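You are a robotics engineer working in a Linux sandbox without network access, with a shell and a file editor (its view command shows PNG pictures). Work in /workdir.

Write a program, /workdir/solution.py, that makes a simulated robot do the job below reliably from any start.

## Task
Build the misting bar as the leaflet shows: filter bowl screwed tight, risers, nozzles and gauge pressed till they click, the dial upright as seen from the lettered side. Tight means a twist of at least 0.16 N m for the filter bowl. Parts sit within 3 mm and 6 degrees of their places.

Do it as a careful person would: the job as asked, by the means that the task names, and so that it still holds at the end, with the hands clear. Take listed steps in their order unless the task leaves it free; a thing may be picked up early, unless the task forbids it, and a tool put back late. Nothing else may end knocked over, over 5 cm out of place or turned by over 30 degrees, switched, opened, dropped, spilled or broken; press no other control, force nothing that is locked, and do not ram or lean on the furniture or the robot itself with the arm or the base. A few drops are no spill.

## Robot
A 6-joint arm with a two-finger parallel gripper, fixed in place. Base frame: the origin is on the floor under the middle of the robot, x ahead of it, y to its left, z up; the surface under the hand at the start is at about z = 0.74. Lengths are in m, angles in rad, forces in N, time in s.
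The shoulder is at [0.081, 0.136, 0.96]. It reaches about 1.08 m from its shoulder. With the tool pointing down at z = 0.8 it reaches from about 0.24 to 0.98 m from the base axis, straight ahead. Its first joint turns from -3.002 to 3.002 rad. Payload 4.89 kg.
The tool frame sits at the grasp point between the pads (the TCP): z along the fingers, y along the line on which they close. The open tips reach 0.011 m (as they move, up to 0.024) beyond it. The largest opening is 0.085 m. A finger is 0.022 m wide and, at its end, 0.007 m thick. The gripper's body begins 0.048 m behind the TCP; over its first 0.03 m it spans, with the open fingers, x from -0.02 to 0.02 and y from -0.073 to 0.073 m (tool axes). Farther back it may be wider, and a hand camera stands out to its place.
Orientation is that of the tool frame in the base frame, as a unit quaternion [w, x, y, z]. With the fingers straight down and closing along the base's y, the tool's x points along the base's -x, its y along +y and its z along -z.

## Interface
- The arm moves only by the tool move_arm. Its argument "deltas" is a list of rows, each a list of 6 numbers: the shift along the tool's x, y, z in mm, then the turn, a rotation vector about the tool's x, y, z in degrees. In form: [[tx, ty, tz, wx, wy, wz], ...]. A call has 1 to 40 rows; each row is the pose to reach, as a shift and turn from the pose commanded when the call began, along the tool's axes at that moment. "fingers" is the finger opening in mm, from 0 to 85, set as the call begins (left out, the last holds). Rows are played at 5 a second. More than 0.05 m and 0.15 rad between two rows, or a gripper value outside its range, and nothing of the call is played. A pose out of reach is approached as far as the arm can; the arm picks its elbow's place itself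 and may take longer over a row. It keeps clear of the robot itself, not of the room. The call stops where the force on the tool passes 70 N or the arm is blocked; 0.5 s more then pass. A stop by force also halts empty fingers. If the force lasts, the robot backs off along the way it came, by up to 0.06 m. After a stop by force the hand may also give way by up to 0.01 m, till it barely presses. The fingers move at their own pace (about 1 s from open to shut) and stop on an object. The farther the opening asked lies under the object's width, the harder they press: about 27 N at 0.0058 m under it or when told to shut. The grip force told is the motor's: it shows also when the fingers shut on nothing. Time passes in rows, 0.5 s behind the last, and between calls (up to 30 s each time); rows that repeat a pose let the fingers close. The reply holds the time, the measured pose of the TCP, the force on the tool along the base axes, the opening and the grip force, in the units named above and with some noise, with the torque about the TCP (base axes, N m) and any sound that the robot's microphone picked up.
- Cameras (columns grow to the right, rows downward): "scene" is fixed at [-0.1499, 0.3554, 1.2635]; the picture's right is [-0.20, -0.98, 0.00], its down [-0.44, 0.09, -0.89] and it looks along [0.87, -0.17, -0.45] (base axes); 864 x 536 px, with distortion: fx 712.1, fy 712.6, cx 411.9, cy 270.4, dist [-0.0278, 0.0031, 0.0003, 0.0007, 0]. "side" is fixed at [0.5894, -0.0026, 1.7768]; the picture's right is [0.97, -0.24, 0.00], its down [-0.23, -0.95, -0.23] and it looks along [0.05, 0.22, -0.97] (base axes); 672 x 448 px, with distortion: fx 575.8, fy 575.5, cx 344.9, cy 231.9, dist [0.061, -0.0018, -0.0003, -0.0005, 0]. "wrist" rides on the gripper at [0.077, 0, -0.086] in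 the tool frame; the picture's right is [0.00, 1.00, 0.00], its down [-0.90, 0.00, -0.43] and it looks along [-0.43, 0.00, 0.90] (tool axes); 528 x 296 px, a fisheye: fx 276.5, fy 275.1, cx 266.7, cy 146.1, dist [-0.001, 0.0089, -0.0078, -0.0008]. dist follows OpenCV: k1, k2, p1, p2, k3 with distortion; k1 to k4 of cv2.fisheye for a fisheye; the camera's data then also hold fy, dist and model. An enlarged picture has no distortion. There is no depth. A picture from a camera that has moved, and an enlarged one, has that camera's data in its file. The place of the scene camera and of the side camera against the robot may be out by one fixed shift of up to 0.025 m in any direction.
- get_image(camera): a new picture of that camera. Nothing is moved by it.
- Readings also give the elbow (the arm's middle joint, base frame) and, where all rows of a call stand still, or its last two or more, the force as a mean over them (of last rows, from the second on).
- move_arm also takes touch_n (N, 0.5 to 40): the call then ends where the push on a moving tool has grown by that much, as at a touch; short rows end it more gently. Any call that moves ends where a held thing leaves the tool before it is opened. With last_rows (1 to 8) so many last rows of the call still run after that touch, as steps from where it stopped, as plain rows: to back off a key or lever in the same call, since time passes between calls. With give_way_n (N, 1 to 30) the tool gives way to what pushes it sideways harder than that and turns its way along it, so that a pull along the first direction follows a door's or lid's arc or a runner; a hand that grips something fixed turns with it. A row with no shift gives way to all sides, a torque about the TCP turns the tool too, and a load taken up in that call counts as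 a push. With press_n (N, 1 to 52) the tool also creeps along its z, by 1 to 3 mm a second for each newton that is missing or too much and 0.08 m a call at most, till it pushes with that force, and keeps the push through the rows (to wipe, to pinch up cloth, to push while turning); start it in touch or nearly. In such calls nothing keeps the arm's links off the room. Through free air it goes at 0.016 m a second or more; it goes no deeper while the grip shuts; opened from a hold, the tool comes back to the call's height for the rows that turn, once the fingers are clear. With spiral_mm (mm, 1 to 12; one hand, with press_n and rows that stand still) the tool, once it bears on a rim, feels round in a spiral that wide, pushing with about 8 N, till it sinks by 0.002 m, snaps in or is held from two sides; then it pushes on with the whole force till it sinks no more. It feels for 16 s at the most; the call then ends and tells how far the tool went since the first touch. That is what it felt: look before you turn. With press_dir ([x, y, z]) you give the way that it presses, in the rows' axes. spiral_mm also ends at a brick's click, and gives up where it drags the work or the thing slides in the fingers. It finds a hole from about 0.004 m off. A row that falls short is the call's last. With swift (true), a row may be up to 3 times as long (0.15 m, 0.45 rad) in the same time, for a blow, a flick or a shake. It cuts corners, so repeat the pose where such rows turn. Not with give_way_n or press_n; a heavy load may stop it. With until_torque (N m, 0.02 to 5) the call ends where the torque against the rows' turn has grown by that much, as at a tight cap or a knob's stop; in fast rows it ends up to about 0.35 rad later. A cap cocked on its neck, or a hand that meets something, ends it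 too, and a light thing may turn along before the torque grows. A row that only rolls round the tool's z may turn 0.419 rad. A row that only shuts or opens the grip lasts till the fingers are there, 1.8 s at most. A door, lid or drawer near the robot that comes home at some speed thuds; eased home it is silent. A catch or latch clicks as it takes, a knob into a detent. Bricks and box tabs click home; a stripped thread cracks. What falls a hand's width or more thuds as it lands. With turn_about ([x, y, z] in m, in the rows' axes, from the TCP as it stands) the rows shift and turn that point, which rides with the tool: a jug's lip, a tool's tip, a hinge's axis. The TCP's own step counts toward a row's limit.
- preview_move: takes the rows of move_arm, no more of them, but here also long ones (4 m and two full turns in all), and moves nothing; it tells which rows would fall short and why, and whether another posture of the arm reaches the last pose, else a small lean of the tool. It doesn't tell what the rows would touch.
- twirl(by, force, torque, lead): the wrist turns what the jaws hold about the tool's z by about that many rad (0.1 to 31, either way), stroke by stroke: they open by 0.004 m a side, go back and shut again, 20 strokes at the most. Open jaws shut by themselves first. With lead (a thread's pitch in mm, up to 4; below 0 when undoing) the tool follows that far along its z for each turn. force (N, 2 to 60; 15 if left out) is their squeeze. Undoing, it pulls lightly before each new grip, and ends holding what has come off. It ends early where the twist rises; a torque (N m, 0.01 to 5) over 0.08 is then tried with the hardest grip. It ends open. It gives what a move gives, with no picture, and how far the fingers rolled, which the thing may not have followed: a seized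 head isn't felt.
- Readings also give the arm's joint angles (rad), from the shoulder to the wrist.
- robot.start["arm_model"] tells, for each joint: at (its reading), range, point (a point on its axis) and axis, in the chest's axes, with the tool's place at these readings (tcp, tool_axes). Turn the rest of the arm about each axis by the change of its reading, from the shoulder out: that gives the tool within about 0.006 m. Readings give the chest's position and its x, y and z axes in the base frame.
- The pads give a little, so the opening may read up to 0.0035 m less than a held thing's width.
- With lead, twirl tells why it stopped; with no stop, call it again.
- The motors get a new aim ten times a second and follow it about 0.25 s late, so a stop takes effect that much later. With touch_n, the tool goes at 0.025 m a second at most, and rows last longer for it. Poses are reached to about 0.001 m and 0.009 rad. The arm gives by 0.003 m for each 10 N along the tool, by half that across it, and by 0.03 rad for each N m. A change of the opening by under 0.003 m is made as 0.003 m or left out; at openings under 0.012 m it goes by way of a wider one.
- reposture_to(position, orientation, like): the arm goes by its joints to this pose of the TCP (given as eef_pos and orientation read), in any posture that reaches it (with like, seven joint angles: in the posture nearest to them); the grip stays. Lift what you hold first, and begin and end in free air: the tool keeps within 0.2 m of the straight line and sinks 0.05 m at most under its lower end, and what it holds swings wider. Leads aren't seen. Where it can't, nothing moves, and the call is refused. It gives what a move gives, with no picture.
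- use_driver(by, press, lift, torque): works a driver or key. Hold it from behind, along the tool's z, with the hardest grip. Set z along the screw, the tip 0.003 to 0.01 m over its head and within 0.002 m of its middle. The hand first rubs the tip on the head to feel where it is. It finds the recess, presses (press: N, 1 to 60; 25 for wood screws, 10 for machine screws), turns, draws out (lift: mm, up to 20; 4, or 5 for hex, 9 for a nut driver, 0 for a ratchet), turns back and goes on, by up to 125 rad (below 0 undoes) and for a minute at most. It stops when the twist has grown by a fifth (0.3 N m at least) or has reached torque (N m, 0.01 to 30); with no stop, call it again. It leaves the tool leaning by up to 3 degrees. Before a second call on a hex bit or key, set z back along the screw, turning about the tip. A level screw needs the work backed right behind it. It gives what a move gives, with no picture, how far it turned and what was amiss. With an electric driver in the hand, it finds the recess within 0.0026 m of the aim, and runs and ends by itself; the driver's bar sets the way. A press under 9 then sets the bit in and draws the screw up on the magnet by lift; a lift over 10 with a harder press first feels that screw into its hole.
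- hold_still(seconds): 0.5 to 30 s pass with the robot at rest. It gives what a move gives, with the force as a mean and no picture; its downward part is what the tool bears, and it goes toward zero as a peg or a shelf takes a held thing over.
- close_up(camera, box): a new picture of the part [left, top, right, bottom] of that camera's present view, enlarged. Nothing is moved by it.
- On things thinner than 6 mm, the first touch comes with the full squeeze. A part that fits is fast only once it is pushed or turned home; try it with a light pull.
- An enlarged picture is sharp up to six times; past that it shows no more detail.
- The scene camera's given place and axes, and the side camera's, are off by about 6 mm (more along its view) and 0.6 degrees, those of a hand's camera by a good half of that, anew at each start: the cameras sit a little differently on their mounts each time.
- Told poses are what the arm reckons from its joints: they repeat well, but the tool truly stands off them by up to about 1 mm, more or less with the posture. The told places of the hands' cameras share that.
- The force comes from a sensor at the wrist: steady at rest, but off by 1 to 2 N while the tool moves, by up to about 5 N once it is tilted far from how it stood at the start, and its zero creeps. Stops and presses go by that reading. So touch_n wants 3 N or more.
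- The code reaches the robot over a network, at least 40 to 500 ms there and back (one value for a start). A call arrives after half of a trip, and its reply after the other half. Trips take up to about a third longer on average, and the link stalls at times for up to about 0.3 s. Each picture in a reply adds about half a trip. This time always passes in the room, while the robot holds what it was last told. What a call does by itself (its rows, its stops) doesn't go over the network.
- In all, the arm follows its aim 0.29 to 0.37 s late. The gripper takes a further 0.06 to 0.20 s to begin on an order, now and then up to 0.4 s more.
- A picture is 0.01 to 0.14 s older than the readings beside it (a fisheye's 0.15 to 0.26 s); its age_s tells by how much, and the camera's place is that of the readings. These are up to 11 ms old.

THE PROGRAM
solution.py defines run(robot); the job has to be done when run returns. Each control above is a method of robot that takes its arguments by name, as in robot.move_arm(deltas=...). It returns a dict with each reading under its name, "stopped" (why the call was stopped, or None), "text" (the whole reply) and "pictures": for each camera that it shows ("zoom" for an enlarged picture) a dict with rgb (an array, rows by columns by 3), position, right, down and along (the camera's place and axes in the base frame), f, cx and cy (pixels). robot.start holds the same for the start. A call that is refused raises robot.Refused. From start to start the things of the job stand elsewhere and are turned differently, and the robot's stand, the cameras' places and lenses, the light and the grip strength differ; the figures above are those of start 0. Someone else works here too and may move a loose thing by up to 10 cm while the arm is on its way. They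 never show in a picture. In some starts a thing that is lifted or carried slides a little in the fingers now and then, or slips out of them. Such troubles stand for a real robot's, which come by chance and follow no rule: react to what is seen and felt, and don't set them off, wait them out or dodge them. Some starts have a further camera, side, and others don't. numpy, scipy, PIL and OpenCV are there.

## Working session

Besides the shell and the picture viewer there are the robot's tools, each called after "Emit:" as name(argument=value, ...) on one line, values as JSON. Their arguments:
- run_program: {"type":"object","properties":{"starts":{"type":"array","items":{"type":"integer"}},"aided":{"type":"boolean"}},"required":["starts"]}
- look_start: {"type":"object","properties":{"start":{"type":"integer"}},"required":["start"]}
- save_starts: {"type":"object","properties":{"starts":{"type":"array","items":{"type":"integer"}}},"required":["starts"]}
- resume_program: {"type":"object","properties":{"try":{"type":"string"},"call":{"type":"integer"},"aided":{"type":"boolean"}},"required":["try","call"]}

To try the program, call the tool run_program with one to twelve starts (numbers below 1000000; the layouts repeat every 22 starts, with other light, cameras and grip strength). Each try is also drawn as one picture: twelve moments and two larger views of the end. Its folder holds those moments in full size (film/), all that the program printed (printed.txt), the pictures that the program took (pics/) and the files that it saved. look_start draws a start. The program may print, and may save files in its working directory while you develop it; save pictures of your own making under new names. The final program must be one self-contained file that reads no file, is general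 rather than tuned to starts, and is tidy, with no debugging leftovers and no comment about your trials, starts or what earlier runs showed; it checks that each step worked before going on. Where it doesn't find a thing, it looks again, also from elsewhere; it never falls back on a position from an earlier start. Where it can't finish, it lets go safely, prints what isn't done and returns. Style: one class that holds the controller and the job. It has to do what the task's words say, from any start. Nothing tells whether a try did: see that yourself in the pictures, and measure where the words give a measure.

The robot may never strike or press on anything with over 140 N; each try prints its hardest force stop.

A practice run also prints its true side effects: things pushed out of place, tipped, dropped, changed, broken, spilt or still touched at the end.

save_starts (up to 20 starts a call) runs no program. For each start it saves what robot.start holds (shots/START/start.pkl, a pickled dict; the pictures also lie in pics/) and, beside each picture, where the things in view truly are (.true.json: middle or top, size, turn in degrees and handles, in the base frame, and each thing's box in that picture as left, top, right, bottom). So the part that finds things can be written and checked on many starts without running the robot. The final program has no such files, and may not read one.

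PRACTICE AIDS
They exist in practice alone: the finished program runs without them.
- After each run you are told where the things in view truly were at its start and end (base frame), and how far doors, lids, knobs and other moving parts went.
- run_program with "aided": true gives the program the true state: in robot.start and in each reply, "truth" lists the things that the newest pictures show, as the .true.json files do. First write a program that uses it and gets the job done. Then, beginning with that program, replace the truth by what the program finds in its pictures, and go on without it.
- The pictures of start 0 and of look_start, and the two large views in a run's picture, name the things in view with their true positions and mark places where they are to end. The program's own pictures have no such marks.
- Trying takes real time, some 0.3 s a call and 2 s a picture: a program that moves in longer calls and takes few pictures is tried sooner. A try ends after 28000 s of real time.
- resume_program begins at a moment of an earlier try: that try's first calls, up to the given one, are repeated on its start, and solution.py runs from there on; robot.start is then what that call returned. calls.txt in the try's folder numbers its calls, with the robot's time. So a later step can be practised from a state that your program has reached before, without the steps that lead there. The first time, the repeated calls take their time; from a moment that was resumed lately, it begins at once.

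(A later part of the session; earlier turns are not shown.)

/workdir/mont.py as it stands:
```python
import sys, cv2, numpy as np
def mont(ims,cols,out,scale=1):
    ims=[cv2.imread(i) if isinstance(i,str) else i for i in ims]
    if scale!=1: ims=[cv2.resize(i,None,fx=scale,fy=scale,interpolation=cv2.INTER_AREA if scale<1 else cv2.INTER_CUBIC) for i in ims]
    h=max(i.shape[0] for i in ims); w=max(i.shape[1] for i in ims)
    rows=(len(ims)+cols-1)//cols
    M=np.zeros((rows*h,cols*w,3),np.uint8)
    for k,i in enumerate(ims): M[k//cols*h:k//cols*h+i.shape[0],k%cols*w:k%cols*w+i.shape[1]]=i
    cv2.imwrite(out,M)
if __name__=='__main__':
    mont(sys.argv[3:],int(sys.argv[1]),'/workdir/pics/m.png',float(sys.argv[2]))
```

Emit:
run_program(starts=[103,104,105,106,107,108,109,110,111,112], aided=true)

```text
start 103: the program ran to its end; ended at 59 s after 30 calls; force stops 0; side effects: none; picture: runs/019_start103/film.png
truly, at the start (base frame, m): nozzle strainer middle [0.684, 0.551, 0.752], turned -1.0 degrees; nozzle strainer middle [0.451, 0.753, 0.752], turned -84.0 degrees; nozzle strainer middle [0.512, 0.263, 0.752], turned -124.0 degrees; nozzle strainer middle [0.745, 0.353, 0.752], turned 15.0 degrees; filter cartridge middle [0.596, 0.661, 0.763], turned 133.0 degrees; blue riser middle [0.359, 0.56, 0.799], turned -45.0 degrees; blue mist nozzle middle [0.559, 0.432, 0.751], turned -34.0 degrees; red riser middle [0.285, 0.634, 0.784], turned -45.0 degrees; red mist nozzle middle [0.373, 0.703, 0.751], turned -51.0 degrees; green riser middle [0.322, 0.597, 0.807], turned -45.0 degrees; green mist nozzle middle [0.313, 0.709, 0.751], turned 61.0 degrees; yellow riser middle [0.396, 0.523, 0.792], turned -45.0 degrees; yellow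 mist nozzle middle [0.29, 0.53, 0.751], turned 140.0 degrees; pressure gauge middle [0.704, 0.237, 0.761], turned -159.0 degrees; filter bowl middle [0.853, 0.383, 0.762], turned -171.0 degrees; pumice jug middle [0.187, 0.741, 0.803], turned -135.0 degrees
truly, at the end (base frame, m): nozzle strainer middle [0.684, 0.551, 0.752], turned -1.0 degrees; nozzle strainer middle [0.451, 0.753, 0.752], turned -84.0 degrees; nozzle strainer middle [0.512, 0.263, 0.752], turned -124.0 degrees; nozzle strainer middle [0.745, 0.353, 0.752], turned 15.0 degrees; filter cartridge middle [0.596, 0.661, 0.763], turned 133.0 degrees; blue riser middle [0.359, 0.56, 0.799], turned -45.0 degrees; blue mist nozzle middle [0.559, 0.432, 0.751], turned -34.0 degrees; red riser middle [0.285, 0.634, 0.784], turned -45.0 degrees; red mist nozzle middle [0.373, 0.703, 0.751], turned -51.0 degrees; green riser middle [0.322, 0.597, 0.807], turned -45.0 degrees; green mist nozzle middle [0.313, 0.709, 0.751], turned 61.0 degrees; yellow riser middle [0.396, 0.523, 0.792], turned -45.0 degrees; yellow mist nozzle middle [0.29, 0.53, 0.751], turned 140.0 degrees; pressure gauge middle [0.704, 0.237, 0.761], turned -159.0 degrees; filter bowl middle [0.853, 0.383, 0.762], turned -171.0 degrees; pumice jug middle [0.187, 0.741, 0.803], turned -135.0 degrees
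real 67.5920786857605

start 104: the program ran to its end; ended at 41 s after 30 calls; force stops 0; side effects: none; picture: runs/019_start104/film.png
truly, at the start (base frame, m): nozzle strainer middle [0.253, 0.6, 0.752], turned 44.0 degrees; nozzle strainer middle [0.619, 0.7, 0.752], turned -111.0 degrees; nozzle strainer middle [0.39, 0.493, 0.752], turned 78.0 degrees; nozzle strainer middle [0.514, 0.477, 0.752], turned -97.0 degrees; filter cartridge middle [0.603, 0.771, 0.763], turned -135.0 degrees; blue riser middle [0.208, 0.55, 0.799], turned 0.0 degrees; blue mist nozzle middle [0.438, 0.588, 0.751], turned 145.0 degrees; red riser middle [0.104, 0.55, 0.784], turned 0.0 degrees; red mist nozzle middle [0.028, 0.744, 0.751], turned 162.0 degrees; green riser middle [0.156, 0.55, 0.807], turned 0.0 degrees; green mist nozzle middle [0.155, 0.622, 0.751], turned -144.0 degrees; yellow riser middle [0.26, 0.55, 0.792], turned 0.0 degrees; yellow mist nozzle middle [0.248, 0.507, 0.751], turned -57.0 degrees; pressure gauge middle [0.036, 0.661, 0.761], turned 38.0 degrees; filter bowl middle [0.631, 0.616, 0.762], turned 69.0 degrees; misting manifold middle [0.382, 0.68, 0.77], turned 0.0 degrees
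truly, at the end (base frame, m): nozzle strainer middle [0.253, 0.6, 0.752], turned 44.0 degrees; nozzle strainer middle [0.619, 0.7, 0.752], turned -111.0 degrees; nozzle strainer middle [0.39, 0.493, 0.752], turned 78.0 degrees; nozzle strainer middle [0.514, 0.477, 0.752], turned -97.0 degrees; filter cartridge middle [0.603, 0.771, 0.763], turned -135.0 degrees; blue riser middle [0.208, 0.55, 0.799], turned 0.0 degrees; blue mist nozzle middle [0.438, 0.588, 0.751], turned 145.0 degrees; red riser middle [0.104, 0.55, 0.784], turned 0.0 degrees; red mist nozzle middle [0.028, 0.744, 0.751], turned 162.0 degrees; green riser middle [0.156, 0.55, 0.807], turned 0.0 degrees; green mist nozzle middle [0.155, 0.622, 0.751], turned -144.0 degrees; yellow riser middle [0.26, 0.55, 0.792], turned 0.0 degrees; yellow mist nozzle middle [0.248, 0.507, 0.751], turned -57.0 degrees; pressure gauge middle [0.036, 0.661, 0.761], turned 38.0 degrees; filter bowl middle [0.631, 0.616, 0.762], turned 69.0 degrees; pumice jug middle [-0.041, 0.556, 0.803], turned -90.0 degrees
real 48.10523271560669

start 105: the program ran to its end; ended at 38 s after 30 calls; force stops 0; side effects: none; picture: runs/019_start105/film.png
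truly, at the start (base frame, m): nozzle strainer middle [0.214, 0.54, 0.752], turned -124.0 degrees; nozzle strainer middle [0.264, 0.862, 0.752], turned 113.0 degrees; nozzle strainer middle [0.655, 0.657, 0.752], turned -5.0 degrees; nozzle strainer middle [0.692, 0.614, 0.752], turned -153.0 degrees; filter cartridge middle [0.651, 0.777, 0.763], turned -47.0 degrees; blue riser middle [0.258, 0.65, 0.799], turned 0.0 degrees; blue mist nozzle middle [0.131, 0.854, 0.751], turned 88.0 degrees; red riser middle [0.154, 0.65, 0.784], turned 0.0 degrees; red mist nozzle middle [0.103, 0.729, 0.751], turned 55.0 degrees; green riser middle [0.206, 0.65, 0.807], turned 0.0 degrees; green mist nozzle middle [0.087, 0.591, 0.751], turned 16.0 degrees; yellow riser middle [0.31, 0.65, 0.792], turned 0.0 degrees; yellow mist nozzle middle [0.347, 0.882, 0.751], turned -170.0 degrees; pressure gauge middle [0.486, 0.621, 0.761], turned -8.0 degrees; filter bowl middle [0.467, 0.876, 0.762], turned -15.0 degrees
truly, at the end (base frame, m): nozzle strainer middle [0.214, 0.54, 0.752], turned -124.0 degrees; nozzle strainer middle [0.264, 0.862, 0.752], turned 113.0 degrees; nozzle strainer middle [0.655, 0.657, 0.752], turned -5.0 degrees; nozzle strainer middle [0.692, 0.614, 0.752], turned -153.0 degrees; filter cartridge middle [0.651, 0.777, 0.763], turned -47.0 degrees; blue riser middle [0.258, 0.65, 0.799], turned 0.0 degrees; blue mist nozzle middle [0.131, 0.854, 0.751], turned 88.0 degrees; red riser middle [0.154, 0.65, 0.784], turned 0.0 degrees; red mist nozzle middle [0.103, 0.729, 0.751], turned 55.0 degrees; green riser middle [0.206, 0.65, 0.807], turned 0.0 degrees; green mist nozzle middle [0.087, 0.591, 0.751], turned 16.0 degrees; yellow riser middle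 [0.31, 0.65, 0.792], turned 0.0 degrees; yellow mist nozzle middle [0.347, 0.882, 0.751], turned -170.0 degrees; pressure gauge middle [0.486, 0.621, 0.761], turned -8.0 degrees; filter bowl middle [0.467, 0.876, 0.762], turned -15.0 degrees; pumice jug middle [0.009, 0.656, 0.803], turned -90.0 degrees
real 50.590683460235596

start 106: the program ran to its end; ended at 41 s after 30 calls; force stops 0; side effects: none; picture: runs/019_start106/film.png
truly, at the start (base frame, m): nozzle strainer middle [0.309, 0.885, 0.752], turned 171.0 degrees; nozzle strainer middle [0.354, 0.71, 0.752], turned -168.0 degrees; nozzle strainer middle [0.591, 0.639, 0.752], turned -13.0 degrees; nozzle strainer middle [0.232, 0.571, 0.752], turned 48.0 degrees; filter cartridge middle [0.62, 0.714, 0.763], turned 102.0 degrees; blue riser middle [0.208, 0.65, 0.799], turned 0.0 degrees; blue mist nozzle middle [0.098, 0.8, 0.751], turned 174.0 degrees; red riser middle [0.104, 0.65, 0.784], turned 0.0 degrees; red mist nozzle middle [0.307, 0.551, 0.751], turned -100.0 degrees; green riser middle [0.156, 0.65, 0.807], turned 0.0 degrees; green mist nozzle middle [0.0, 0.942, 0.751], turned 70.0 degrees; yellow riser middle [0.26, 0.65, 0.792], turned 0.0 degrees; yellow mist nozzle middle [0.161, 0.726, 0.751], turned -82.0 degrees; pressure gauge middle [0.019, 0.791, 0.761], turned -4.0 degrees; filter bowl middle [0.655, 0.8, 0.762], turned -14.0 degrees
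truly, at the end (base frame, m): nozzle strainer middle [0.309, 0.885, 0.752], turned 171.0 degrees; nozzle strainer middle [0.354, 0.71, 0.752], turned -168.0 degrees; nozzle strainer middle [0.591, 0.639, 0.752], turned -13.0 degrees; nozzle strainer middle [0.232, 0.571, 0.752], turned 48.0 degrees; filter cartridge middle [0.62, 0.714, 0.763], turned 102.0 degrees; blue riser middle [0.208, 0.65, 0.799], turned 0.0 degrees; blue mist nozzle middle [0.098, 0.8, 0.751], turned 174.0 degrees; red riser middle [0.104, 0.65, 0.784], turned 0.0 degrees; red mist nozzle middle [0.307, 0.551, 0.751], turned -100.0 degrees; green riser middle [0.156, 0.65, 0.807], turned 0.0 degrees; green mist nozzle middle [0.0, 0.942, 0.751], turned 70.0 degrees; yellow riser middle [0.26, 0.65, 0.792], turned 0.0 degrees; yellow mist nozzle middle [0.161, 0.726, 0.751], turned -82.0 degrees; pressure gauge middle [0.019, 0.791, 0.761], turned -4.0 degrees; filter bowl middle [0.655, 0.8, 0.762], turned -14.0 degrees; pumice jug middle [-0.041, 0.656, 0.803], turned -90.0 degrees
real 60.6574432849884

start 107: the program ran to its end; ended at 44 s after 30 calls; force stops 0; side effects: none; picture: runs/019_start107/film.png
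truly, at the start (base frame, m): nozzle strainer middle [0.315, 0.803, 0.752], turned -159.0 degrees; nozzle strainer middle [0.783, 0.564, 0.752], turned 83.0 degrees; nozzle strainer middle [0.475, 0.756, 0.752], turned 12.0 degrees; nozzle strainer middle [0.519, 0.798, 0.752], turned -141.0 degrees; filter cartridge middle [0.548, 0.591, 0.763], turned -172.0 degrees; blue riser middle [0.308, 0.55, 0.799], turned 0.0 degrees; blue mist nozzle middle [0.265, 0.709, 0.751], turned -109.0 degrees; red riser middle [0.204, 0.55, 0.784], turned 0.0 degrees; red mist nozzle middle [0.15, 0.843, 0.751], turned -161.0 degrees; green riser middle [0.256, 0.55, 0.807], turned 0.0 degrees; green mist nozzle middle [0.226, 0.656, 0.751], turned -8.0 degrees; yellow riser middle [0.36, 0.55, 0.792], turned 0.0 degrees; yellow mist nozzle middle [0.232, 0.598, 0.751], turned 102.0 degrees; pressure gauge middle [0.482, 0.466, 0.761], turned -53.0 degrees; filter bowl middle [0.639, 0.776, 0.762], turned -27.0 degrees; pumice jug middle [0.059, 0.556, 0.803], turned -90.0 degrees
truly, at the end (base frame, m): nozzle strainer middle [0.315, 0.803, 0.752], turned -159.0 degrees; nozzle strainer middle [0.783, 0.564, 0.752], turned 83.0 degrees; nozzle strainer middle [0.475, 0.756, 0.752], turned 12.0 degrees; nozzle strainer middle [0.519, 0.798, 0.752], turned -141.0 degrees; filter cartridge middle [0.548, 0.591, 0.763], turned -172.0 degrees; blue riser middle [0.308, 0.55, 0.799], turned 0.0 degrees; blue mist nozzle middle [0.265, 0.709, 0.751], turned -109.0 degrees; red riser middle [0.204, 0.55, 0.784], turned 0.0 degrees; red mist nozzle middle [0.15, 0.843, 0.751], turned -161.0 degrees; green riser middle [0.256, 0.55, 0.807], turned 0.0 degrees; green mist nozzle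 middle [0.226, 0.656, 0.751], turned -8.0 degrees; yellow riser middle [0.36, 0.55, 0.792], turned 0.0 degrees; yellow mist nozzle middle [0.232, 0.598, 0.751], turned 102.0 degrees; pressure gauge middle [0.482, 0.466, 0.761], turned -53.0 degrees; filter bowl middle [0.639, 0.776, 0.762], turned -27.0 degrees; pumice jug middle [0.059, 0.556, 0.803], turned -90.0 degrees
real 60.93127632141113

start 108: the program ran to its end; ended at 39 s after 30 calls; force stops 0; side effects: none; picture: runs/019_start108/film.png
truly, at the start (base frame, m): nozzle strainer middle [0.734, 0.722, 0.752], turned 121.0 degrees; nozzle strainer middle [0.54, 0.53, 0.752], turned -58.0 degrees; nozzle strainer middle [0.35, 0.547, 0.752], turned 127.0 degrees; nozzle strainer middle [0.396, 0.545, 0.752], turned -128.0 degrees; filter cartridge middle [0.756, 0.777, 0.763], turned 65.0 degrees; blue riser middle [0.308, 0.6, 0.799], turned 0.0 degrees; blue mist nozzle middle [0.184, 0.737, 0.751], turned 80.0 degrees; red riser middle [0.204, 0.6, 0.784], turned 0.0 degrees; red mist nozzle middle [0.258, 0.742, 0.751], turned -79.0 degrees; green riser middle [0.256, 0.6, 0.807], turned 0.0 degrees; green mist nozzle middle [0.139, 0.91, 0.751], turned 137.0 degrees; yellow riser middle [0.36, 0.6, 0.792], turned 0.0 degrees; yellow mist nozzle middle [0.156, 0.634, 0.751], turned 81.0 degrees; pressure gauge middle [0.491, 0.525, 0.761], turned 81.0 degrees; filter bowl middle [0.622, 0.536, 0.762], turned -42.0 degrees; pumice jug middle [0.059, 0.606, 0.803], turned -90.0 degrees
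truly, at the end (base frame, m): nozzle strainer middle [0.734, 0.722, 0.752], turned 121.0 degrees; nozzle strainer middle [0.54, 0.53, 0.752], turned -58.0 degrees; nozzle strainer middle [0.35, 0.547, 0.752], turned 127.0 degrees; nozzle strainer middle [0.396, 0.545, 0.752], turned -128.0 degrees; filter cartridge middle [0.756, 0.777, 0.763], turned 65.0 degrees; blue riser middle [0.308, 0.6, 0.799], turned 0.0 degrees; blue mist nozzle middle [0.184, 0.737, 0.751], turned 80.0 degrees; red riser middle [0.204, 0.6, 0.784], turned 0.0 degrees; red mist nozzle middle [0.258, 0.742, 0.751], turned -79.0 degrees; green riser middle [0.256, 0.6, 0.807], turned 0.0 degrees; green mist nozzle middle [0.139, 0.91, 0.751], turned 137.0 degrees; yellow riser middle [0.36, 0.6, 0.792], turned 0.0 degrees; yellow mist nozzle middle [0.156, 0.634, 0.751], turned 81.0 degrees; pressure gauge middle [0.491, 0.525, 0.761], turned 81.0 degrees; filter bowl middle [0.622, 0.536, 0.762], turned -42.0 degrees; pumice jug middle [0.059, 0.606, 0.803], turned -90.0 degrees
real 47.44025373458862

start 109: the program ran to its end; ended at 37 s after 30 calls; force stops 0; side effects: none; picture: runs/019_start109/film.png
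truly, at the start (base frame, m): nozzle strainer middle [0.165, -0.479, 0.752], turned 162.0 degrees; nozzle strainer middle [0.528, -0.218, 0.752], turned -48.0 degrees; nozzle strainer middle [0.245, -0.476, 0.752], turned -75.0 degrees; nozzle strainer middle [0.218, -0.829, 0.752], turned 96.0 degrees; filter cartridge middle [0.3, -0.372, 0.763], turned -15.0 degrees; blue riser middle [0.419, -0.359, 0.799], turned -135.0 degrees; blue mist nozzle middle [0.538, -0.352, 0.751], turned -67.0 degrees; red riser middle [0.492, -0.286, 0.784], turned -135.0 degrees; red mist nozzle middle [0.359, -0.484, 0.751], turned 119.0 degrees; green riser middle [0.455, -0.322, 0.807], turned -135.0 degrees; green mist nozzle middle [0.493, -0.632, 0.751], turned 1.0 degrees; yellow riser middle [0.382, -0.396, 0.792], turned -135.0 degrees; yellow mist nozzle middle [0.572, -0.39, 0.751], turned -48.0 degrees; pressure gauge middle [0.573, -0.535, 0.761], turned -1.0 degrees; filter bowl middle [0.18, -0.75, 0.762], turned 110.0 degrees; misting manifold middle [0.388, -0.574, 0.77], turned -135.0 degrees
truly, at the end (base frame, m): nozzle strainer middle [0.165, -0.479, 0.752], turned 162.0 degrees; nozzle strainer middle [0.528, -0.218, 0.752], turned -48.0 degrees; nozzle strainer middle [0.245, -0.476, 0.752], turned -75.0 degrees; nozzle strainer middle [0.218, -0.829, 0.752], turned 96.0 degrees; filter cartridge middle [0.3, -0.372, 0.763], turned -15.0 degrees; blue riser middle [0.419, -0.359, 0.799], turned -135.0 degrees; blue mist nozzle middle [0.538, -0.352, 0.751], turned -67.0 degrees; red riser middle [0.492, -0.286, 0.784], turned -135.0 degrees; red mist nozzle middle [0.359, -0.484, 0.751], turned 119.0 degrees; green riser middle [0.455, -0.322,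 0.807], turned -135.0 degrees; green mist nozzle middle [0.493, -0.632, 0.751], turned 1.0 degrees; yellow riser middle [0.382, -0.396, 0.792], turned -135.0 degrees; yellow mist nozzle middle [0.572, -0.39, 0.751], turned -48.0 degrees; pressure gauge middle [0.573, -0.535, 0.761], turned -1.0 degrees; filter bowl middle [0.18, -0.75, 0.762], turned 110.0 degrees; pumice jug middle [0.599, -0.188, 0.803], turned 135.0 degrees
real 44.53049921989441

start 110: the program ran to its end; ended at 41 s after 30 calls; force stops 0; side effects: none; picture: runs/019_start110/film.png
truly, at the start (base frame, m): nozzle strainer middle [0.87, 0.111, 0.752], turned 108.0 degrees; nozzle strainer middle [0.683, 0.106, 0.752], turned 121.0 degrees; nozzle strainer middle [0.955, 0.25, 0.752], turned 73.0 degrees; nozzle strainer middle [0.803, 0.36, 0.752], turned -39.0 degrees; filter cartridge middle [0.628, 0.128, 0.763], turned 88.0 degrees; blue riser middle [0.536, 0.313, 0.799], turned -45.0 degrees; blue mist nozzle middle [0.398, 0.353, 0.751], turned 58.0 degrees; red riser middle [0.462, 0.386, 0.784], turned -45.0 degrees; red mist nozzle middle [0.667, 0.254, 0.751], turned 3.0 degrees; green riser middle [0.499, 0.35, 0.807], turned -45.0 degrees; green mist nozzle middle [0.591, 0.447, 0.751], turned 101.0 degrees; yellow riser middle [0.573, 0.276, 0.792], turned -45.0 degrees; yellow mist nozzle middle [0.519, 0.384, 0.751], turned -65.0 degrees; pressure gauge middle [0.733, 0.166, 0.761], turned -177.0 degrees; filter bowl middle [0.835, 0.032, 0.762], turned -43.0 degrees
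truly, at the end (base frame, m): nozzle strainer middle [0.87, 0.111, 0.752], turned 108.0 degrees; nozzle strainer middle [0.683, 0.106, 0.752], turned 121.0 degrees; nozzle strainer middle [0.955, 0.25, 0.752], turned 73.0 degrees; nozzle strainer middle [0.803, 0.36, 0.752], turned -39.0 degrees; filter cartridge middle [0.628, 0.128, 0.763], turned 88.0 degrees; blue riser middle [0.536, 0.313, 0.799], turned -45.0 degrees; blue mist nozzle middle [0.398, 0.353, 0.751], turned 58.0 degrees; red riser middle [0.462, 0.386, 0.784], turned -45.0 degrees; red mist nozzle middle [0.667, 0.254, 0.751], turned 3.0 degrees; green riser middle [0.499, 0.35, 0.807], turned -45.0 degrees; green mist nozzle middle [0.591, 0.447, 0.751], turned 101.0 degrees; yellow riser middle [0.573, 0.276, 0.792], turned -45.0 degrees; yellow mist nozzle middle [0.519, 0.384, 0.751], turned -65.0 degrees; pressure gauge middle [0.733, 0.166, 0.761], turned -177.0 degrees; filter bowl middle [0.835, 0.032, 0.762], turned -43.0 degrees; pumice jug middle [0.364, 0.493, 0.803], turned -135.0 degrees
real 46.85470914840698

start 111: the program ran to its end; ended at 41 s after 30 calls; force stops 0; side effects: none; picture: runs/019_start111/film.png
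truly, at the start (base frame, m): nozzle strainer middle [0.325, 0.75, 0.752], turned 90.0 degrees; nozzle strainer middle [0.394, 0.751, 0.752], turned 36.0 degrees; nozzle strainer middle [0.444, 0.676, 0.759], turned -45.0 degrees; nozzle strainer middle [0.611, 0.616, 0.752], turned -27.0 degrees; filter cartridge middle [0.661, 0.757, 0.763], turned -107.0 degrees; blue riser middle [0.258, 0.7, 0.799], turned 0.0 degrees; blue mist nozzle middle [0.032, 0.853, 0.751], turned -95.0 degrees; red riser middle [0.154, 0.7, 0.784], turned 0.0 degrees; red mist nozzle middle [0.196, 0.882, 0.751], turned 3.0 degrees; green riser middle [0.206, 0.7, 0.807], turned 0.0 degrees; green mist nozzle middle [0.101, 0.819, 0.751], turned -38.0 degrees; yellow riser middle [0.31, 0.7, 0.792], turned 0.0 degrees; yellow mist nozzle middle [0.173, 0.831, 0.751], turned 88.0 degrees; pressure gauge middle [0.353, 0.638, 0.761], turned 167.0 degrees; filter bowl middle [0.683, 0.833, 0.762], turned 13.0 degrees; pumice jug middle [0.009, 0.706, 0.803], turned -90.0 degrees
truly, at the end (base frame, m): nozzle strainer middle [0.325, 0.75, 0.752], turned 90.0 degrees; nozzle strainer middle [0.394, 0.751, 0.752], turned 36.0 degrees; nozzle strainer middle [0.444, 0.676, 0.759], turned -45.0 degrees; nozzle strainer middle [0.611, 0.616, 0.752], turned -27.0 degrees; filter cartridge middle [0.661, 0.757, 0.763], turned -107.0 degrees; blue riser middle [0.258, 0.7, 0.799], turned 0.0 degrees; blue mist nozzle middle [0.032, 0.853, 0.751], turned -95.0 degrees; red riser middle [0.154, 0.7, 0.784], turned 0.0 degrees; red mist nozzle middle [0.196, 0.882, 0.751], turned 3.0 degrees; green riser middle [0.206, 0.7, 0.807], turned 0.0 degrees; green mist nozzle middle [0.101, 0.819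, 0.751], turned -38.0 degrees; yellow riser middle [0.31, 0.7, 0.792], turned 0.0 degrees; yellow mist nozzle middle [0.173, 0.831, 0.751], turned 88.0 degrees; pressure gauge middle [0.353, 0.638, 0.761], turned 167.0 degrees; filter bowl middle [0.683, 0.833, 0.762], turned 13.0 degrees; pumice jug middle [0.009, 0.706, 0.803], turned -90.0 degrees
real 51.59449887275696

start 112: the program ran to its end; ended at 42 s after 30 calls; force stops 0; side effects: none; picture: runs/019_start112/film.png
truly, at the start (base frame, m): nozzle strainer middle [0.659, 0.007, 0.752], turned 25.0 degrees; nozzle strainer middle [0.58, -0.281, 0.752], turned -64.0 degrees; nozzle strainer middle [0.778, -0.471, 0.752], turned -125.0 degrees; nozzle strainer middle [0.753, -0.567, 0.752], turned -37.0 degrees; filter cartridge middle [0.498, -0.413, 0.763], turned 165.0 degrees; blue riser middle [0.55, -0.058, 0.799], turned -90.0 degrees; blue mist nozzle middle [0.447, -0.046, 0.751], turned -77.0 degrees; red riser middle [0.55, 0.046, 0.784], turned -90.0 degrees; red mist nozzle middle [0.707, -0.008, 0.751], turned 100.0 degrees; green riser middle [0.55, -0.006, 0.807], turned -90.0 degrees; green mist nozzle middle [0.736, 0.064, 0.751], turned -160.0 degrees; yellow riser middle [0.55, -0.11, 0.792], turned -90.0 degrees; yellow mist nozzle middle [0.601, -0.039, 0.751], turned 82.0 degrees; pressure gauge middle [0.47, -0.114, 0.761], turned 152.0 degrees; filter bowl middle [0.564, -0.529, 0.762], turned 75.0 degrees; misting manifold middle [0.68, -0.232, 0.77], turned -90.0 degrees
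truly, at the end (base frame, m): nozzle strainer middle [0.659, 0.007, 0.752], turned 25.0 degrees; nozzle strainer middle [0.58, -0.281, 0.752], turned -64.0 degrees; nozzle strainer middle [0.778, -0.471, 0.752], turned -125.0 degrees; nozzle strainer middle [0.753, -0.567, 0.752], turned -37.0 degrees; filter cartridge middle [0.498, -0.413, 0.763], turned 165.0 degrees; blue riser middle [0.55, -0.058, 0.799], turned -90.0 degrees; blue mist nozzle middle [0.447, -0.046, 0.751], turned -77.0 degrees; red riser middle [0.55, 0.046, 0.784], turned -90.0 degrees; red mist nozzle middle [0.707, -0.008, 0.751], turned 100.0 degrees; green riser middle [0.55, -0.006, 0.807], turned -90.0 degrees; green mist nozzle middle [0.736, 0.064, 0.751], turned -160.0 degrees; yellow riser middle [0.55, -0.11, 0.792], turned -90.0 degrees; yellow mist nozzle middle [0.601, -0.039, 0.751], turned 82.0 degrees; pressure gauge middle [0.47, -0.114, 0.761], turned 152.0 degrees; filter bowl middle [0.564, -0.529, 0.762], turned 75.0 degrees; pumice jug middle [0.556, 0.191, 0.803], turned -180.0 degrees
real 48.7678587436676
```

```bash
cd /workdir
cat > data.py <<'E'
import pickle,glob,numpy as np,cv2
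def surveys(): return sorted(glob.glob('/workdir/runs/01[89]_*/survey.pkl'))
def load(f): return pickle.load(open(f,'rb'))
def pj(c,P):
    q=(np.asarray(P)-c['position'])@np.array([c['right'],c['down'],c['along']]).T
    return q[...,:2]/q[...,2:]*c['f']+[c['cx'],c['cy']]
E
python3 - <<'E'
from data import *; from mont import mont
ims=[];ims2=[]
for f in surveys():
    d=load(f); S=[c for c in d['pics'] if c['tag']=='survey']
    ims.append(S[4]['rgb'][...,::-1].copy())
mont(ims,4,'pics/m.png',0.95)
E
```

```text
(no output)
```

View /workdir/pics/m.png

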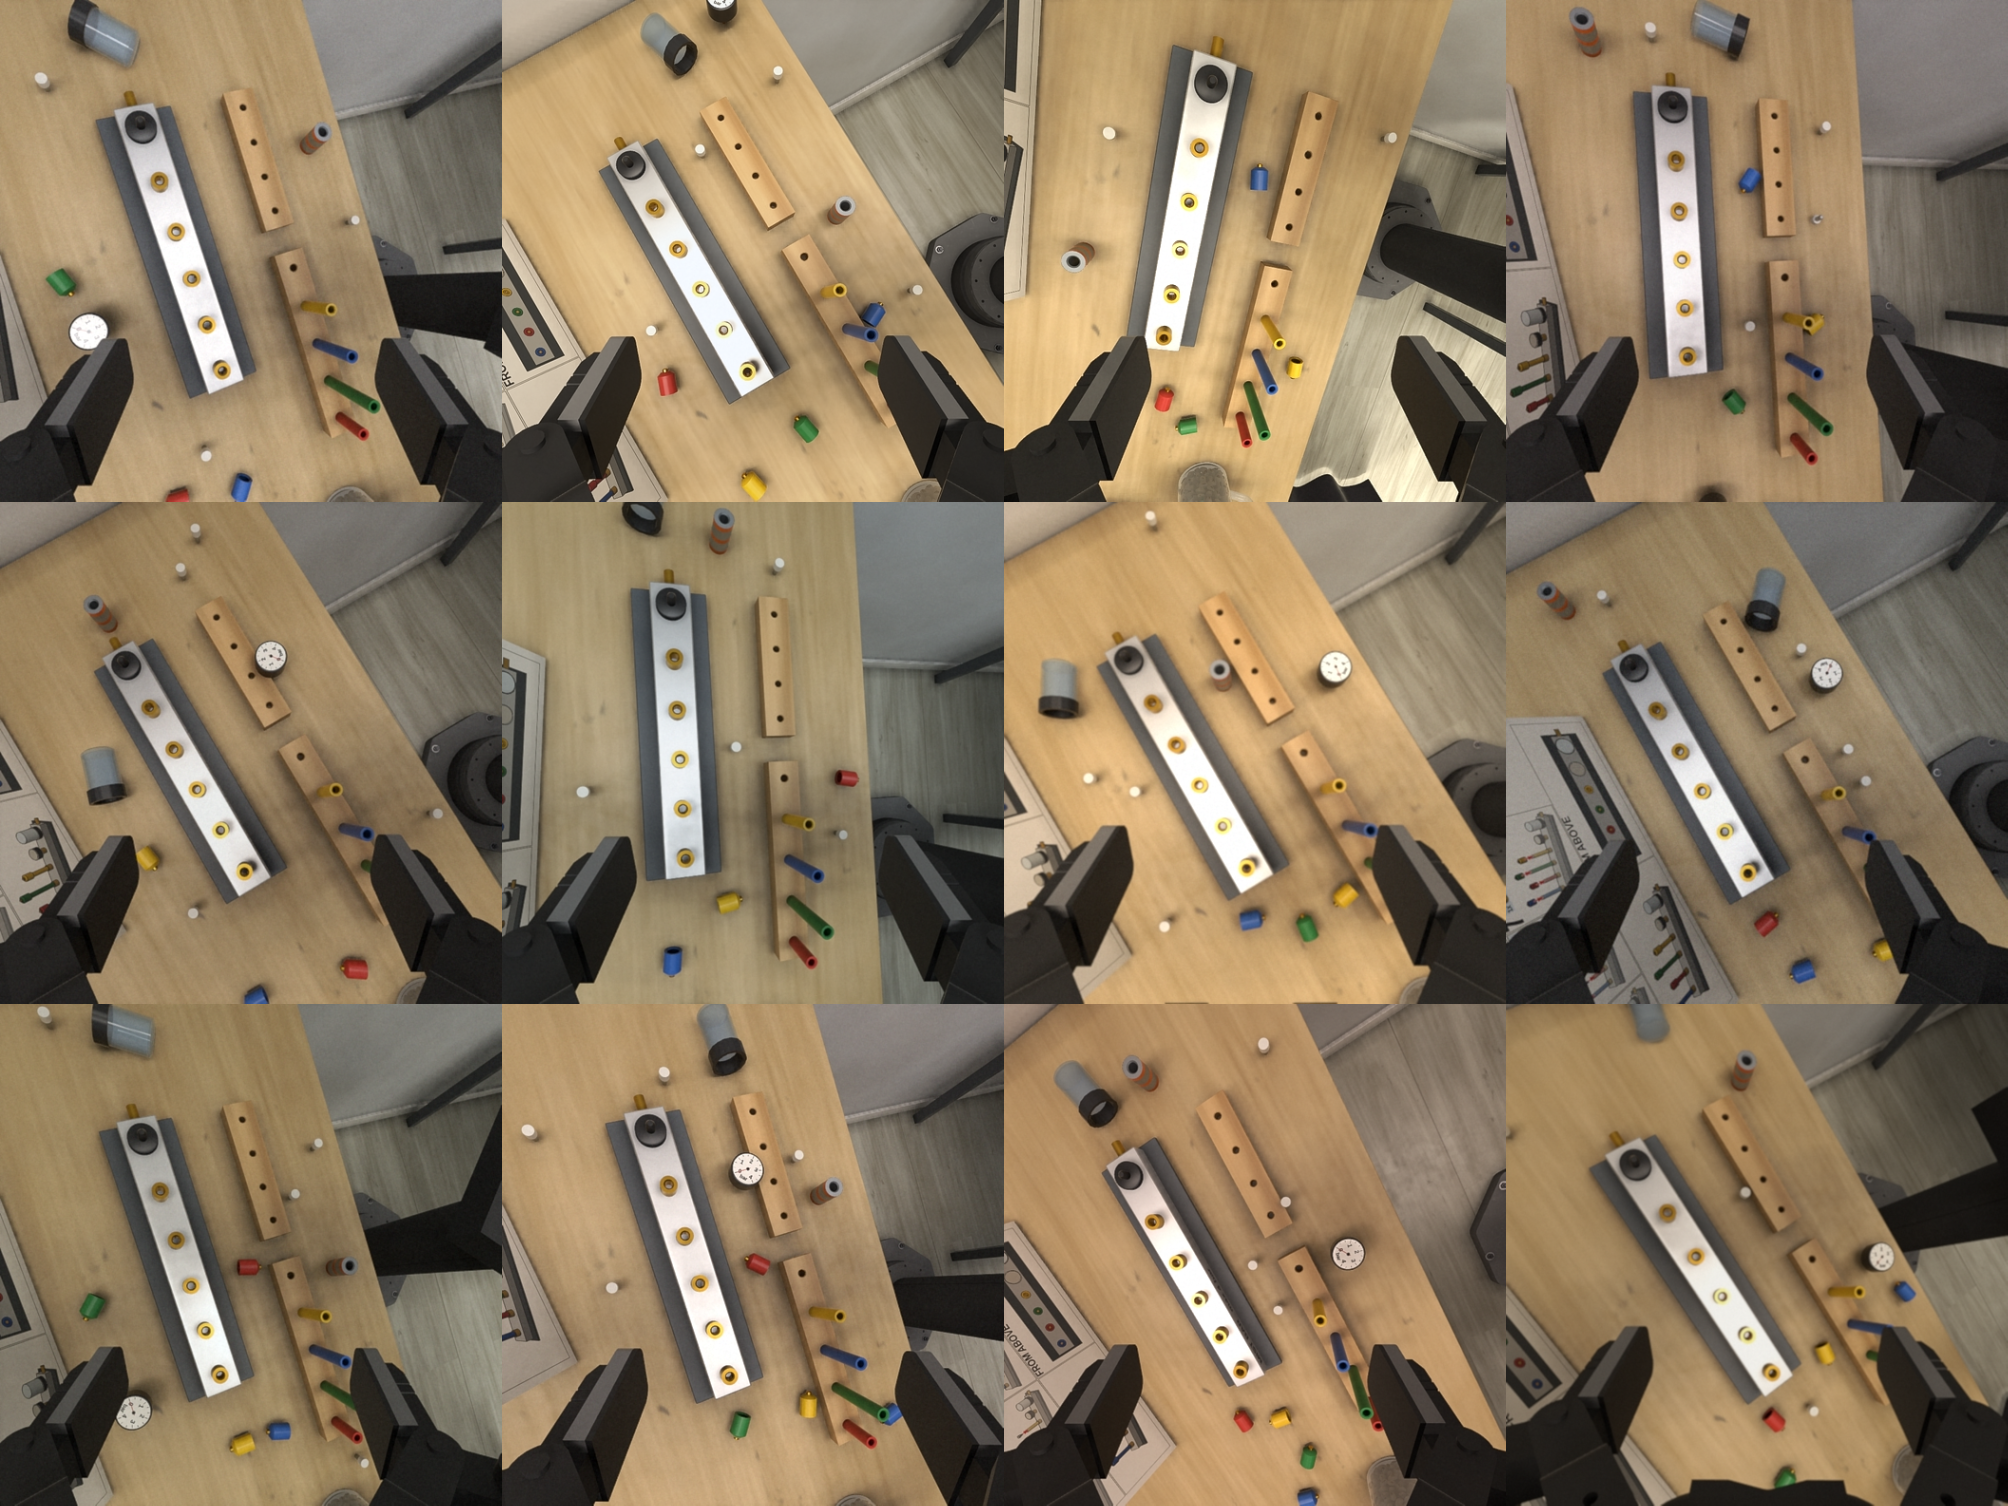

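```bash
cd /workdir; cat > t_col.py <<'E'
from data import *; from mont import mont
from scipy import ndimage
def chroma(rgb):
    L=np.log(cv2.GaussianBlur(rgb.astype(np.float32),(0,0),0.7)+8)
    return np.dstack([L[...,0]-L[...,1],L[...,1]-L[...,2]]),L.mean(2)
def mode(c):
    H,_,_=np.histogram2d(c[:,0],c[:,1],bins=[np.arange(-0.2,0.6,0.01),np.arange(-0.2,0.8,0.01)])
    H=ndimage.gaussian_filter(H,1.5); i,j=np.unravel_index(H.argmax(),H.shape); return np.array([-0.195+i*0.01,-0.195+j*0.01])
ims=[];ims2=[]
for f in surveys():
    d=load(f); S=[c for c in d['pics'] if c['tag']=='survey']
    out=[]
    for c in S:
        ch,L=chroma(c['rgb']); v=ch.reshape(-1,2); w=mode(v[v.sum(1)>0.35]); out.append(w)
    c=S[4]; ch,L=chroma(c['rgb']); w=out[4]; v=ch.reshape(-1,2)
    n=np.median(v[(L.ravel()>4.6)&(np.abs(v.sum(1)-w.sum()+0.5)<0.2)],0)
    print(f[-22:-11],np.round(np.mean(out,0),2),np.round(np.std(out,0),3),'neutral',np.round(n-w,2))
    e=ch-w; im=np.dstack([128+e[...,1]*400,np.full(L.shape,128),128+e[...,0]*900]).clip(0,255).astype(np.uint8); ims.append(im)
mont(ims[::2],3,'pics/m.png',1.1)
E
python3 t_col.py
```

```text
18_start101 [0.15 0.26] [0.004 0.009] neutral [-0.13 -0.25]
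18_start102 [0.16 0.32] [0.004 0.009] neutral [-0.13 -0.25]
19_start103 [0.17 0.35] [0.007 0.014] neutral [-0.13 -0.24]
19_start104 [0.18 0.27] [0.004 0.011] neutral [-0.13 -0.26]
19_start105 [0.16 0.3 ] [0.005 0.013] neutral [-0.13 -0.24]
19_start106 [0.1  0.27] [0.    0.004] neutral [-0.13 -0.26]
19_start107 [0.2  0.36] [0.004 0.014] neutral [-0.13 -0.25]
19_start108 [0.14 0.26] [0.005 0.008] neutral [-0.12 -0.22]
19_start109 [0.15 0.31] [0.004 0.007] neutral [-0.13 -0.25]
19_start110 [0.18 0.29] [0.005 0.01 ] neutral [-0.13 -0.25]
19_start111 [0.23 0.32] [0.005 0.007] neutral [-0.11 -0.22]
19_start112 [0.19 0.34] [0.003 0.008] neutral [-0.13 -0.26]
```

View /workdir/pics/m.png

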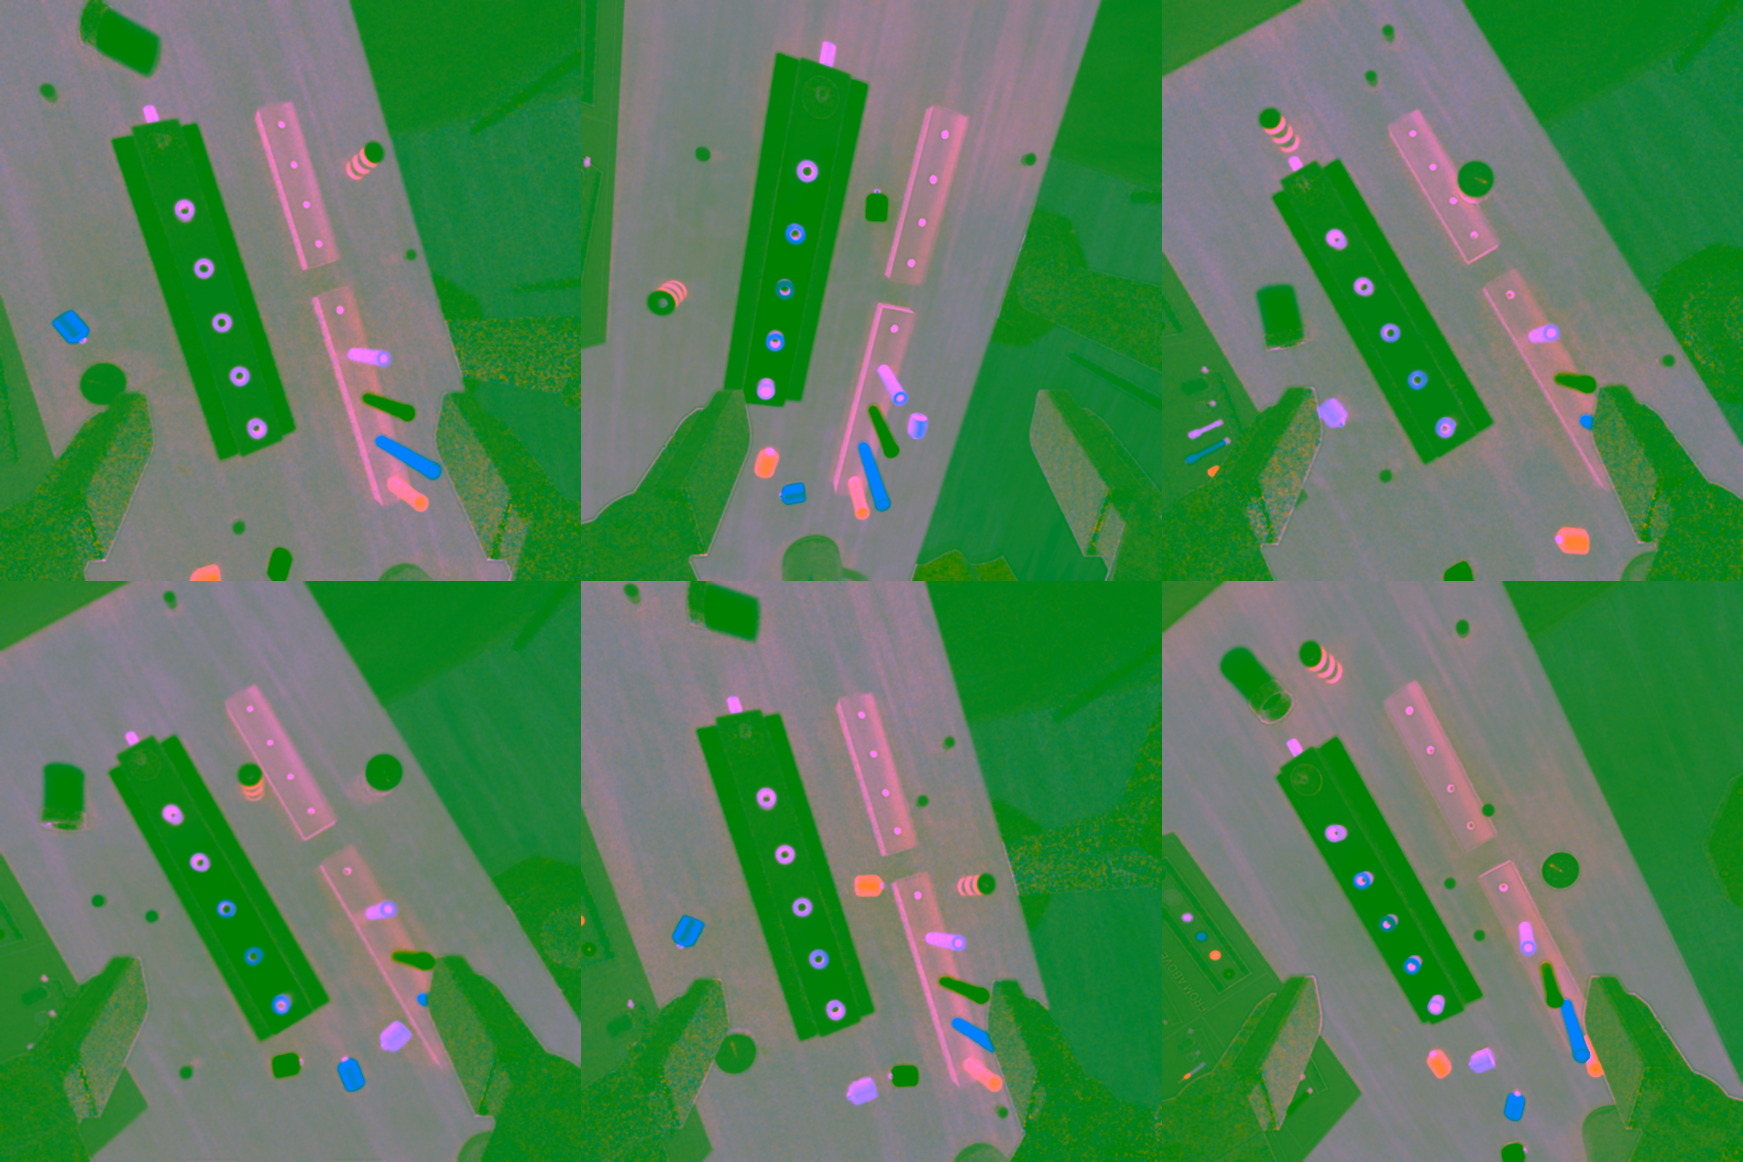

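```bash
cd /workdir; cat > t_col2.py <<'E'
from data import *; from mont import mont
from scipy import ndimage
import collections
def chroma(rgb):
    L=np.log(cv2.GaussianBlur(rgb.astype(np.float32),(0,0),0.7)+12)
    return np.dstack([L[...,0]-L[...,1],L[...,1]-L[...,2]]),L.mean(2)
def mode(c):
    H,_,_=np.histogram2d(c[:,0],c[:,1],bins=[np.arange(-0.2,0.6,0.01),np.arange(-0.2,0.8,0.01)])
    H=ndimage.gaussian_filter(H,1.5); i,j=np.unravel_index(H.argmax(),H.shape); return np.array([-0.195+i*0.01,-0.195+j*0.01])
D=collections.defaultdict(list)
for f in surveys():
    d=load(f); S=[c for c in d['pics'] if c['tag']=='survey']
    W=lambda *v: d['origin']+d['axes']@np.array(v)
    for c in S:
        ch,L=chroma(c['rgb']); v=ch.reshape(-1,2); w=mode(v[v.sum(1)>0.3]); e=ch-w; l=L-np.median(L[np.abs(e).max(2)<0.04])
        pts=[]
        for t in d['truth']:
            P=np.array(t['centre']); n=t['name']
            if 'strainer' in n: P=P+[0,0,0.009]
            if 'gauge' in n: pts.append(('dial',P+[0.006,0.004,0.021])); P=P+0.021*(c['position']-P)*[1,1,0]/np.linalg.norm((c['position']-P)[:2])+[0,0,0.008]
            if 'bowl' in n:
                a=np.radians(t['yaw']); a=np.array([np.cos(a),np.sin(a),0]); pts.append(('collar',P-0.026*a+[0,0,0.02])); P=P+0.008*a+[0,0,0.01]
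            if 'cartridge' in n: P=P+0.012*(c['position']-P)*[1,1,0]/np.linalg.norm((c['position']-P)[:2])
            pts.append((n,P))
        pts+=[('plate',W(0,-0.036,0.008)),('bar',W(0.04,0,0.036)),('boss',W(0.1347,-0.011,0.045)),('port',W(0.012,-0.007,0.05)),('rack',W(0.085,-0.135,0.022)),('leaflet',W(0,0.25,0.1)),('wall',W(0.37,0,0.05))]
        for n,P in pts:
            u,v_=pj(c,P).round().astype(int)
            if 0<=u<528 and 0<=v_<350: D[n].append(np.r_[e[v_,u],l[v_,u]])
for n,v in sorted(D.items()):
    v=np.array(v); print(n.ljust(20),len(v),*[np.round(np.percentile(v[:,k],[8,25,50,75,92]),2) for k in range(3)])
E
python3 t_col2.py
```

```text
bar                  88 [-0.19 -0.17 -0.15 -0.13 -0.11] [-0.34 -0.31 -0.27 -0.26 -0.24] [0.05 0.4  0.47 0.56 0.65]
blue mist nozzle     72 [-0.59 -0.54 -0.48 -0.42 -0.36] [-0.76 -0.75 -0.71 -0.66 -0.63] [-0.63 -0.43 -0.32 -0.25 -0.13]
blue riser           67 [-0.29 -0.2  -0.16 -0.1  -0.01] [-0.56 -0.52 -0.46 -0.35 -0.12] [-0.85 -0.8  -0.68 -0.6  -0.29]
boss                 77 [-0.15 -0.14 -0.13 -0.12 -0.11] [-0.29 -0.28 -0.27 -0.26 -0.24] [-1.18 -1.05 -0.92 -0.5  -0.21]
collar               53 [-0.14 -0.14 -0.13 -0.11 -0.04] [-0.29 -0.28 -0.27 -0.25 -0.12] [-1.02 -0.98 -0.93 -0.74 -0.46]
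dial                 65 [-0.17 -0.14 -0.12 -0.11 -0.09] [-0.28 -0.25 -0.24 -0.23 -0.22] [0.05 0.29 0.42 0.49 0.53]
filter bowl          49 [-0.22 -0.22 -0.21 -0.19 -0.19] [-0.33 -0.32 -0.31 -0.3  -0.28] [-0.19 -0.1  -0.04  0.02  0.12]
filter cartridge     73 [-0.03  0.05  0.12  0.24  0.32] [-0.1  -0.03  0.02  0.1   0.18] [-0.73 -0.66 -0.57 -0.52 -0.33]
green mist nozzle    65 [-0.8  -0.73 -0.67 -0.57 -0.52] [0.07 0.15 0.21 0.29 0.32] [-0.81 -0.6  -0.49 -0.34 -0.25]
green riser          50 [-0.47 -0.41 -0.33 -0.15 -0.03] [0.08 0.22 0.29 0.33 0.35] [-1.08 -0.97 -0.88 -0.67 -0.16]
leaflet              27 [-0.12 -0.11 -0.1  -0.09 -0.09] [-0.21 -0.21 -0.2  -0.19 -0.16] [-0.19 -0.09  0.06  0.17  0.23]
misting manifold     25 [-0.18 -0.16 -0.14 -0.13 -0.08] [-0.31 -0.29 -0.26 -0.22  0.02] [-0.04  0.27  0.5   0.58  0.65]
nozzle strainer      268 [-0.13 -0.12 -0.11 -0.06 -0.01] [-0.25 -0.23 -0.22 -0.12 -0.02] [-0.15  0.09  0.29  0.38  0.44]
plate                101 [-0.17 -0.16 -0.15 -0.14 -0.13] [-0.3  -0.29 -0.29 -0.28 -0.26] [-0.53 -0.46 -0.34 -0.26 -0.16]
port                 98 [-0.16 -0.12 -0.03  0.07  0.11] [-0.28 -0.1   0.19  0.43  0.54] [-0.57 -0.28  0.02  0.31  0.48]
pressure gauge       71 [-0.07 -0.    0.01  0.02  0.03] [-0.16 -0.06 -0.02  0.    0.02] [-1.33 -1.19 -0.97 -0.53 -0.29]
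pumice jug           55 [-0.12 -0.11 -0.1  -0.09 -0.08] [-0.21 -0.2  -0.2  -0.18 -0.16] [-1.17 -0.69 -0.38 -0.26 -0.19]
rack                 96 [0.02 0.04 0.05 0.06 0.08] [-0.03  0.02  0.04  0.07  0.1 ] [-0.2  -0.09 -0.02  0.07  0.15]
red mist nozzle      68 [0.51 0.6  0.71 0.79 0.82] [-0.21 -0.19 -0.17 -0.13 -0.05] [-0.77 -0.52 -0.39 -0.27 -0.19]
red riser            56 [-0.44  0.22  0.48  0.57  0.69] [-0.23 -0.18  0.05  0.1   0.23] [-1.05 -0.95 -0.76 -0.47 -0.19]
wall                 31 [-0.11 -0.11 -0.1  -0.09 -0.08] [-0.23 -0.23 -0.22 -0.21 -0.2 ] [-0.02  0.02  0.1   0.14  0.16]
yellow mist nozzle   67 [0.01 0.04 0.05 0.06 0.08] [0.5  0.63 0.78 0.94 1.05] [-0.44 -0.26 -0.12 -0.02  0.03]
yellow riser         74 [0.02 0.1  0.12 0.13 0.15] [0.2  0.44 0.68 0.82 0.93] [-0.76 -0.64 -0.52 -0.4  -0.04]
```

```bash
cd /workdir; python3 - <<'E'
import cv2,numpy as np
from mont import mont
def crop(f,x,y,h,s=640):
    im=cv2.imread(f); im=im[max(0,y-h):y+h,max(0,x-h):x+h]; im=(255*(im/255.)**0.7).astype(np.uint8); return cv2.resize(im,(s,s),interpolation=cv2.INTER_CUBIC)
import glob
z=sorted(glob.glob('runs/005_start3/pics/*_zoom.png'))
ims=[cv2.resize((255*(cv2.imread(f)/255.)**0.75).astype(np.uint8),None,fx=0.78,fy=0.78) for f in z[:8]]
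ims.append(cv2.resize(cv2.imread(sorted(glob.glob('runs/014_start3/pics/*_zoom.png'))[0]),None,fx=.78,fy=.78))
mont(ims,3,'pics/m.png')
E
```

```text
(no output)
```

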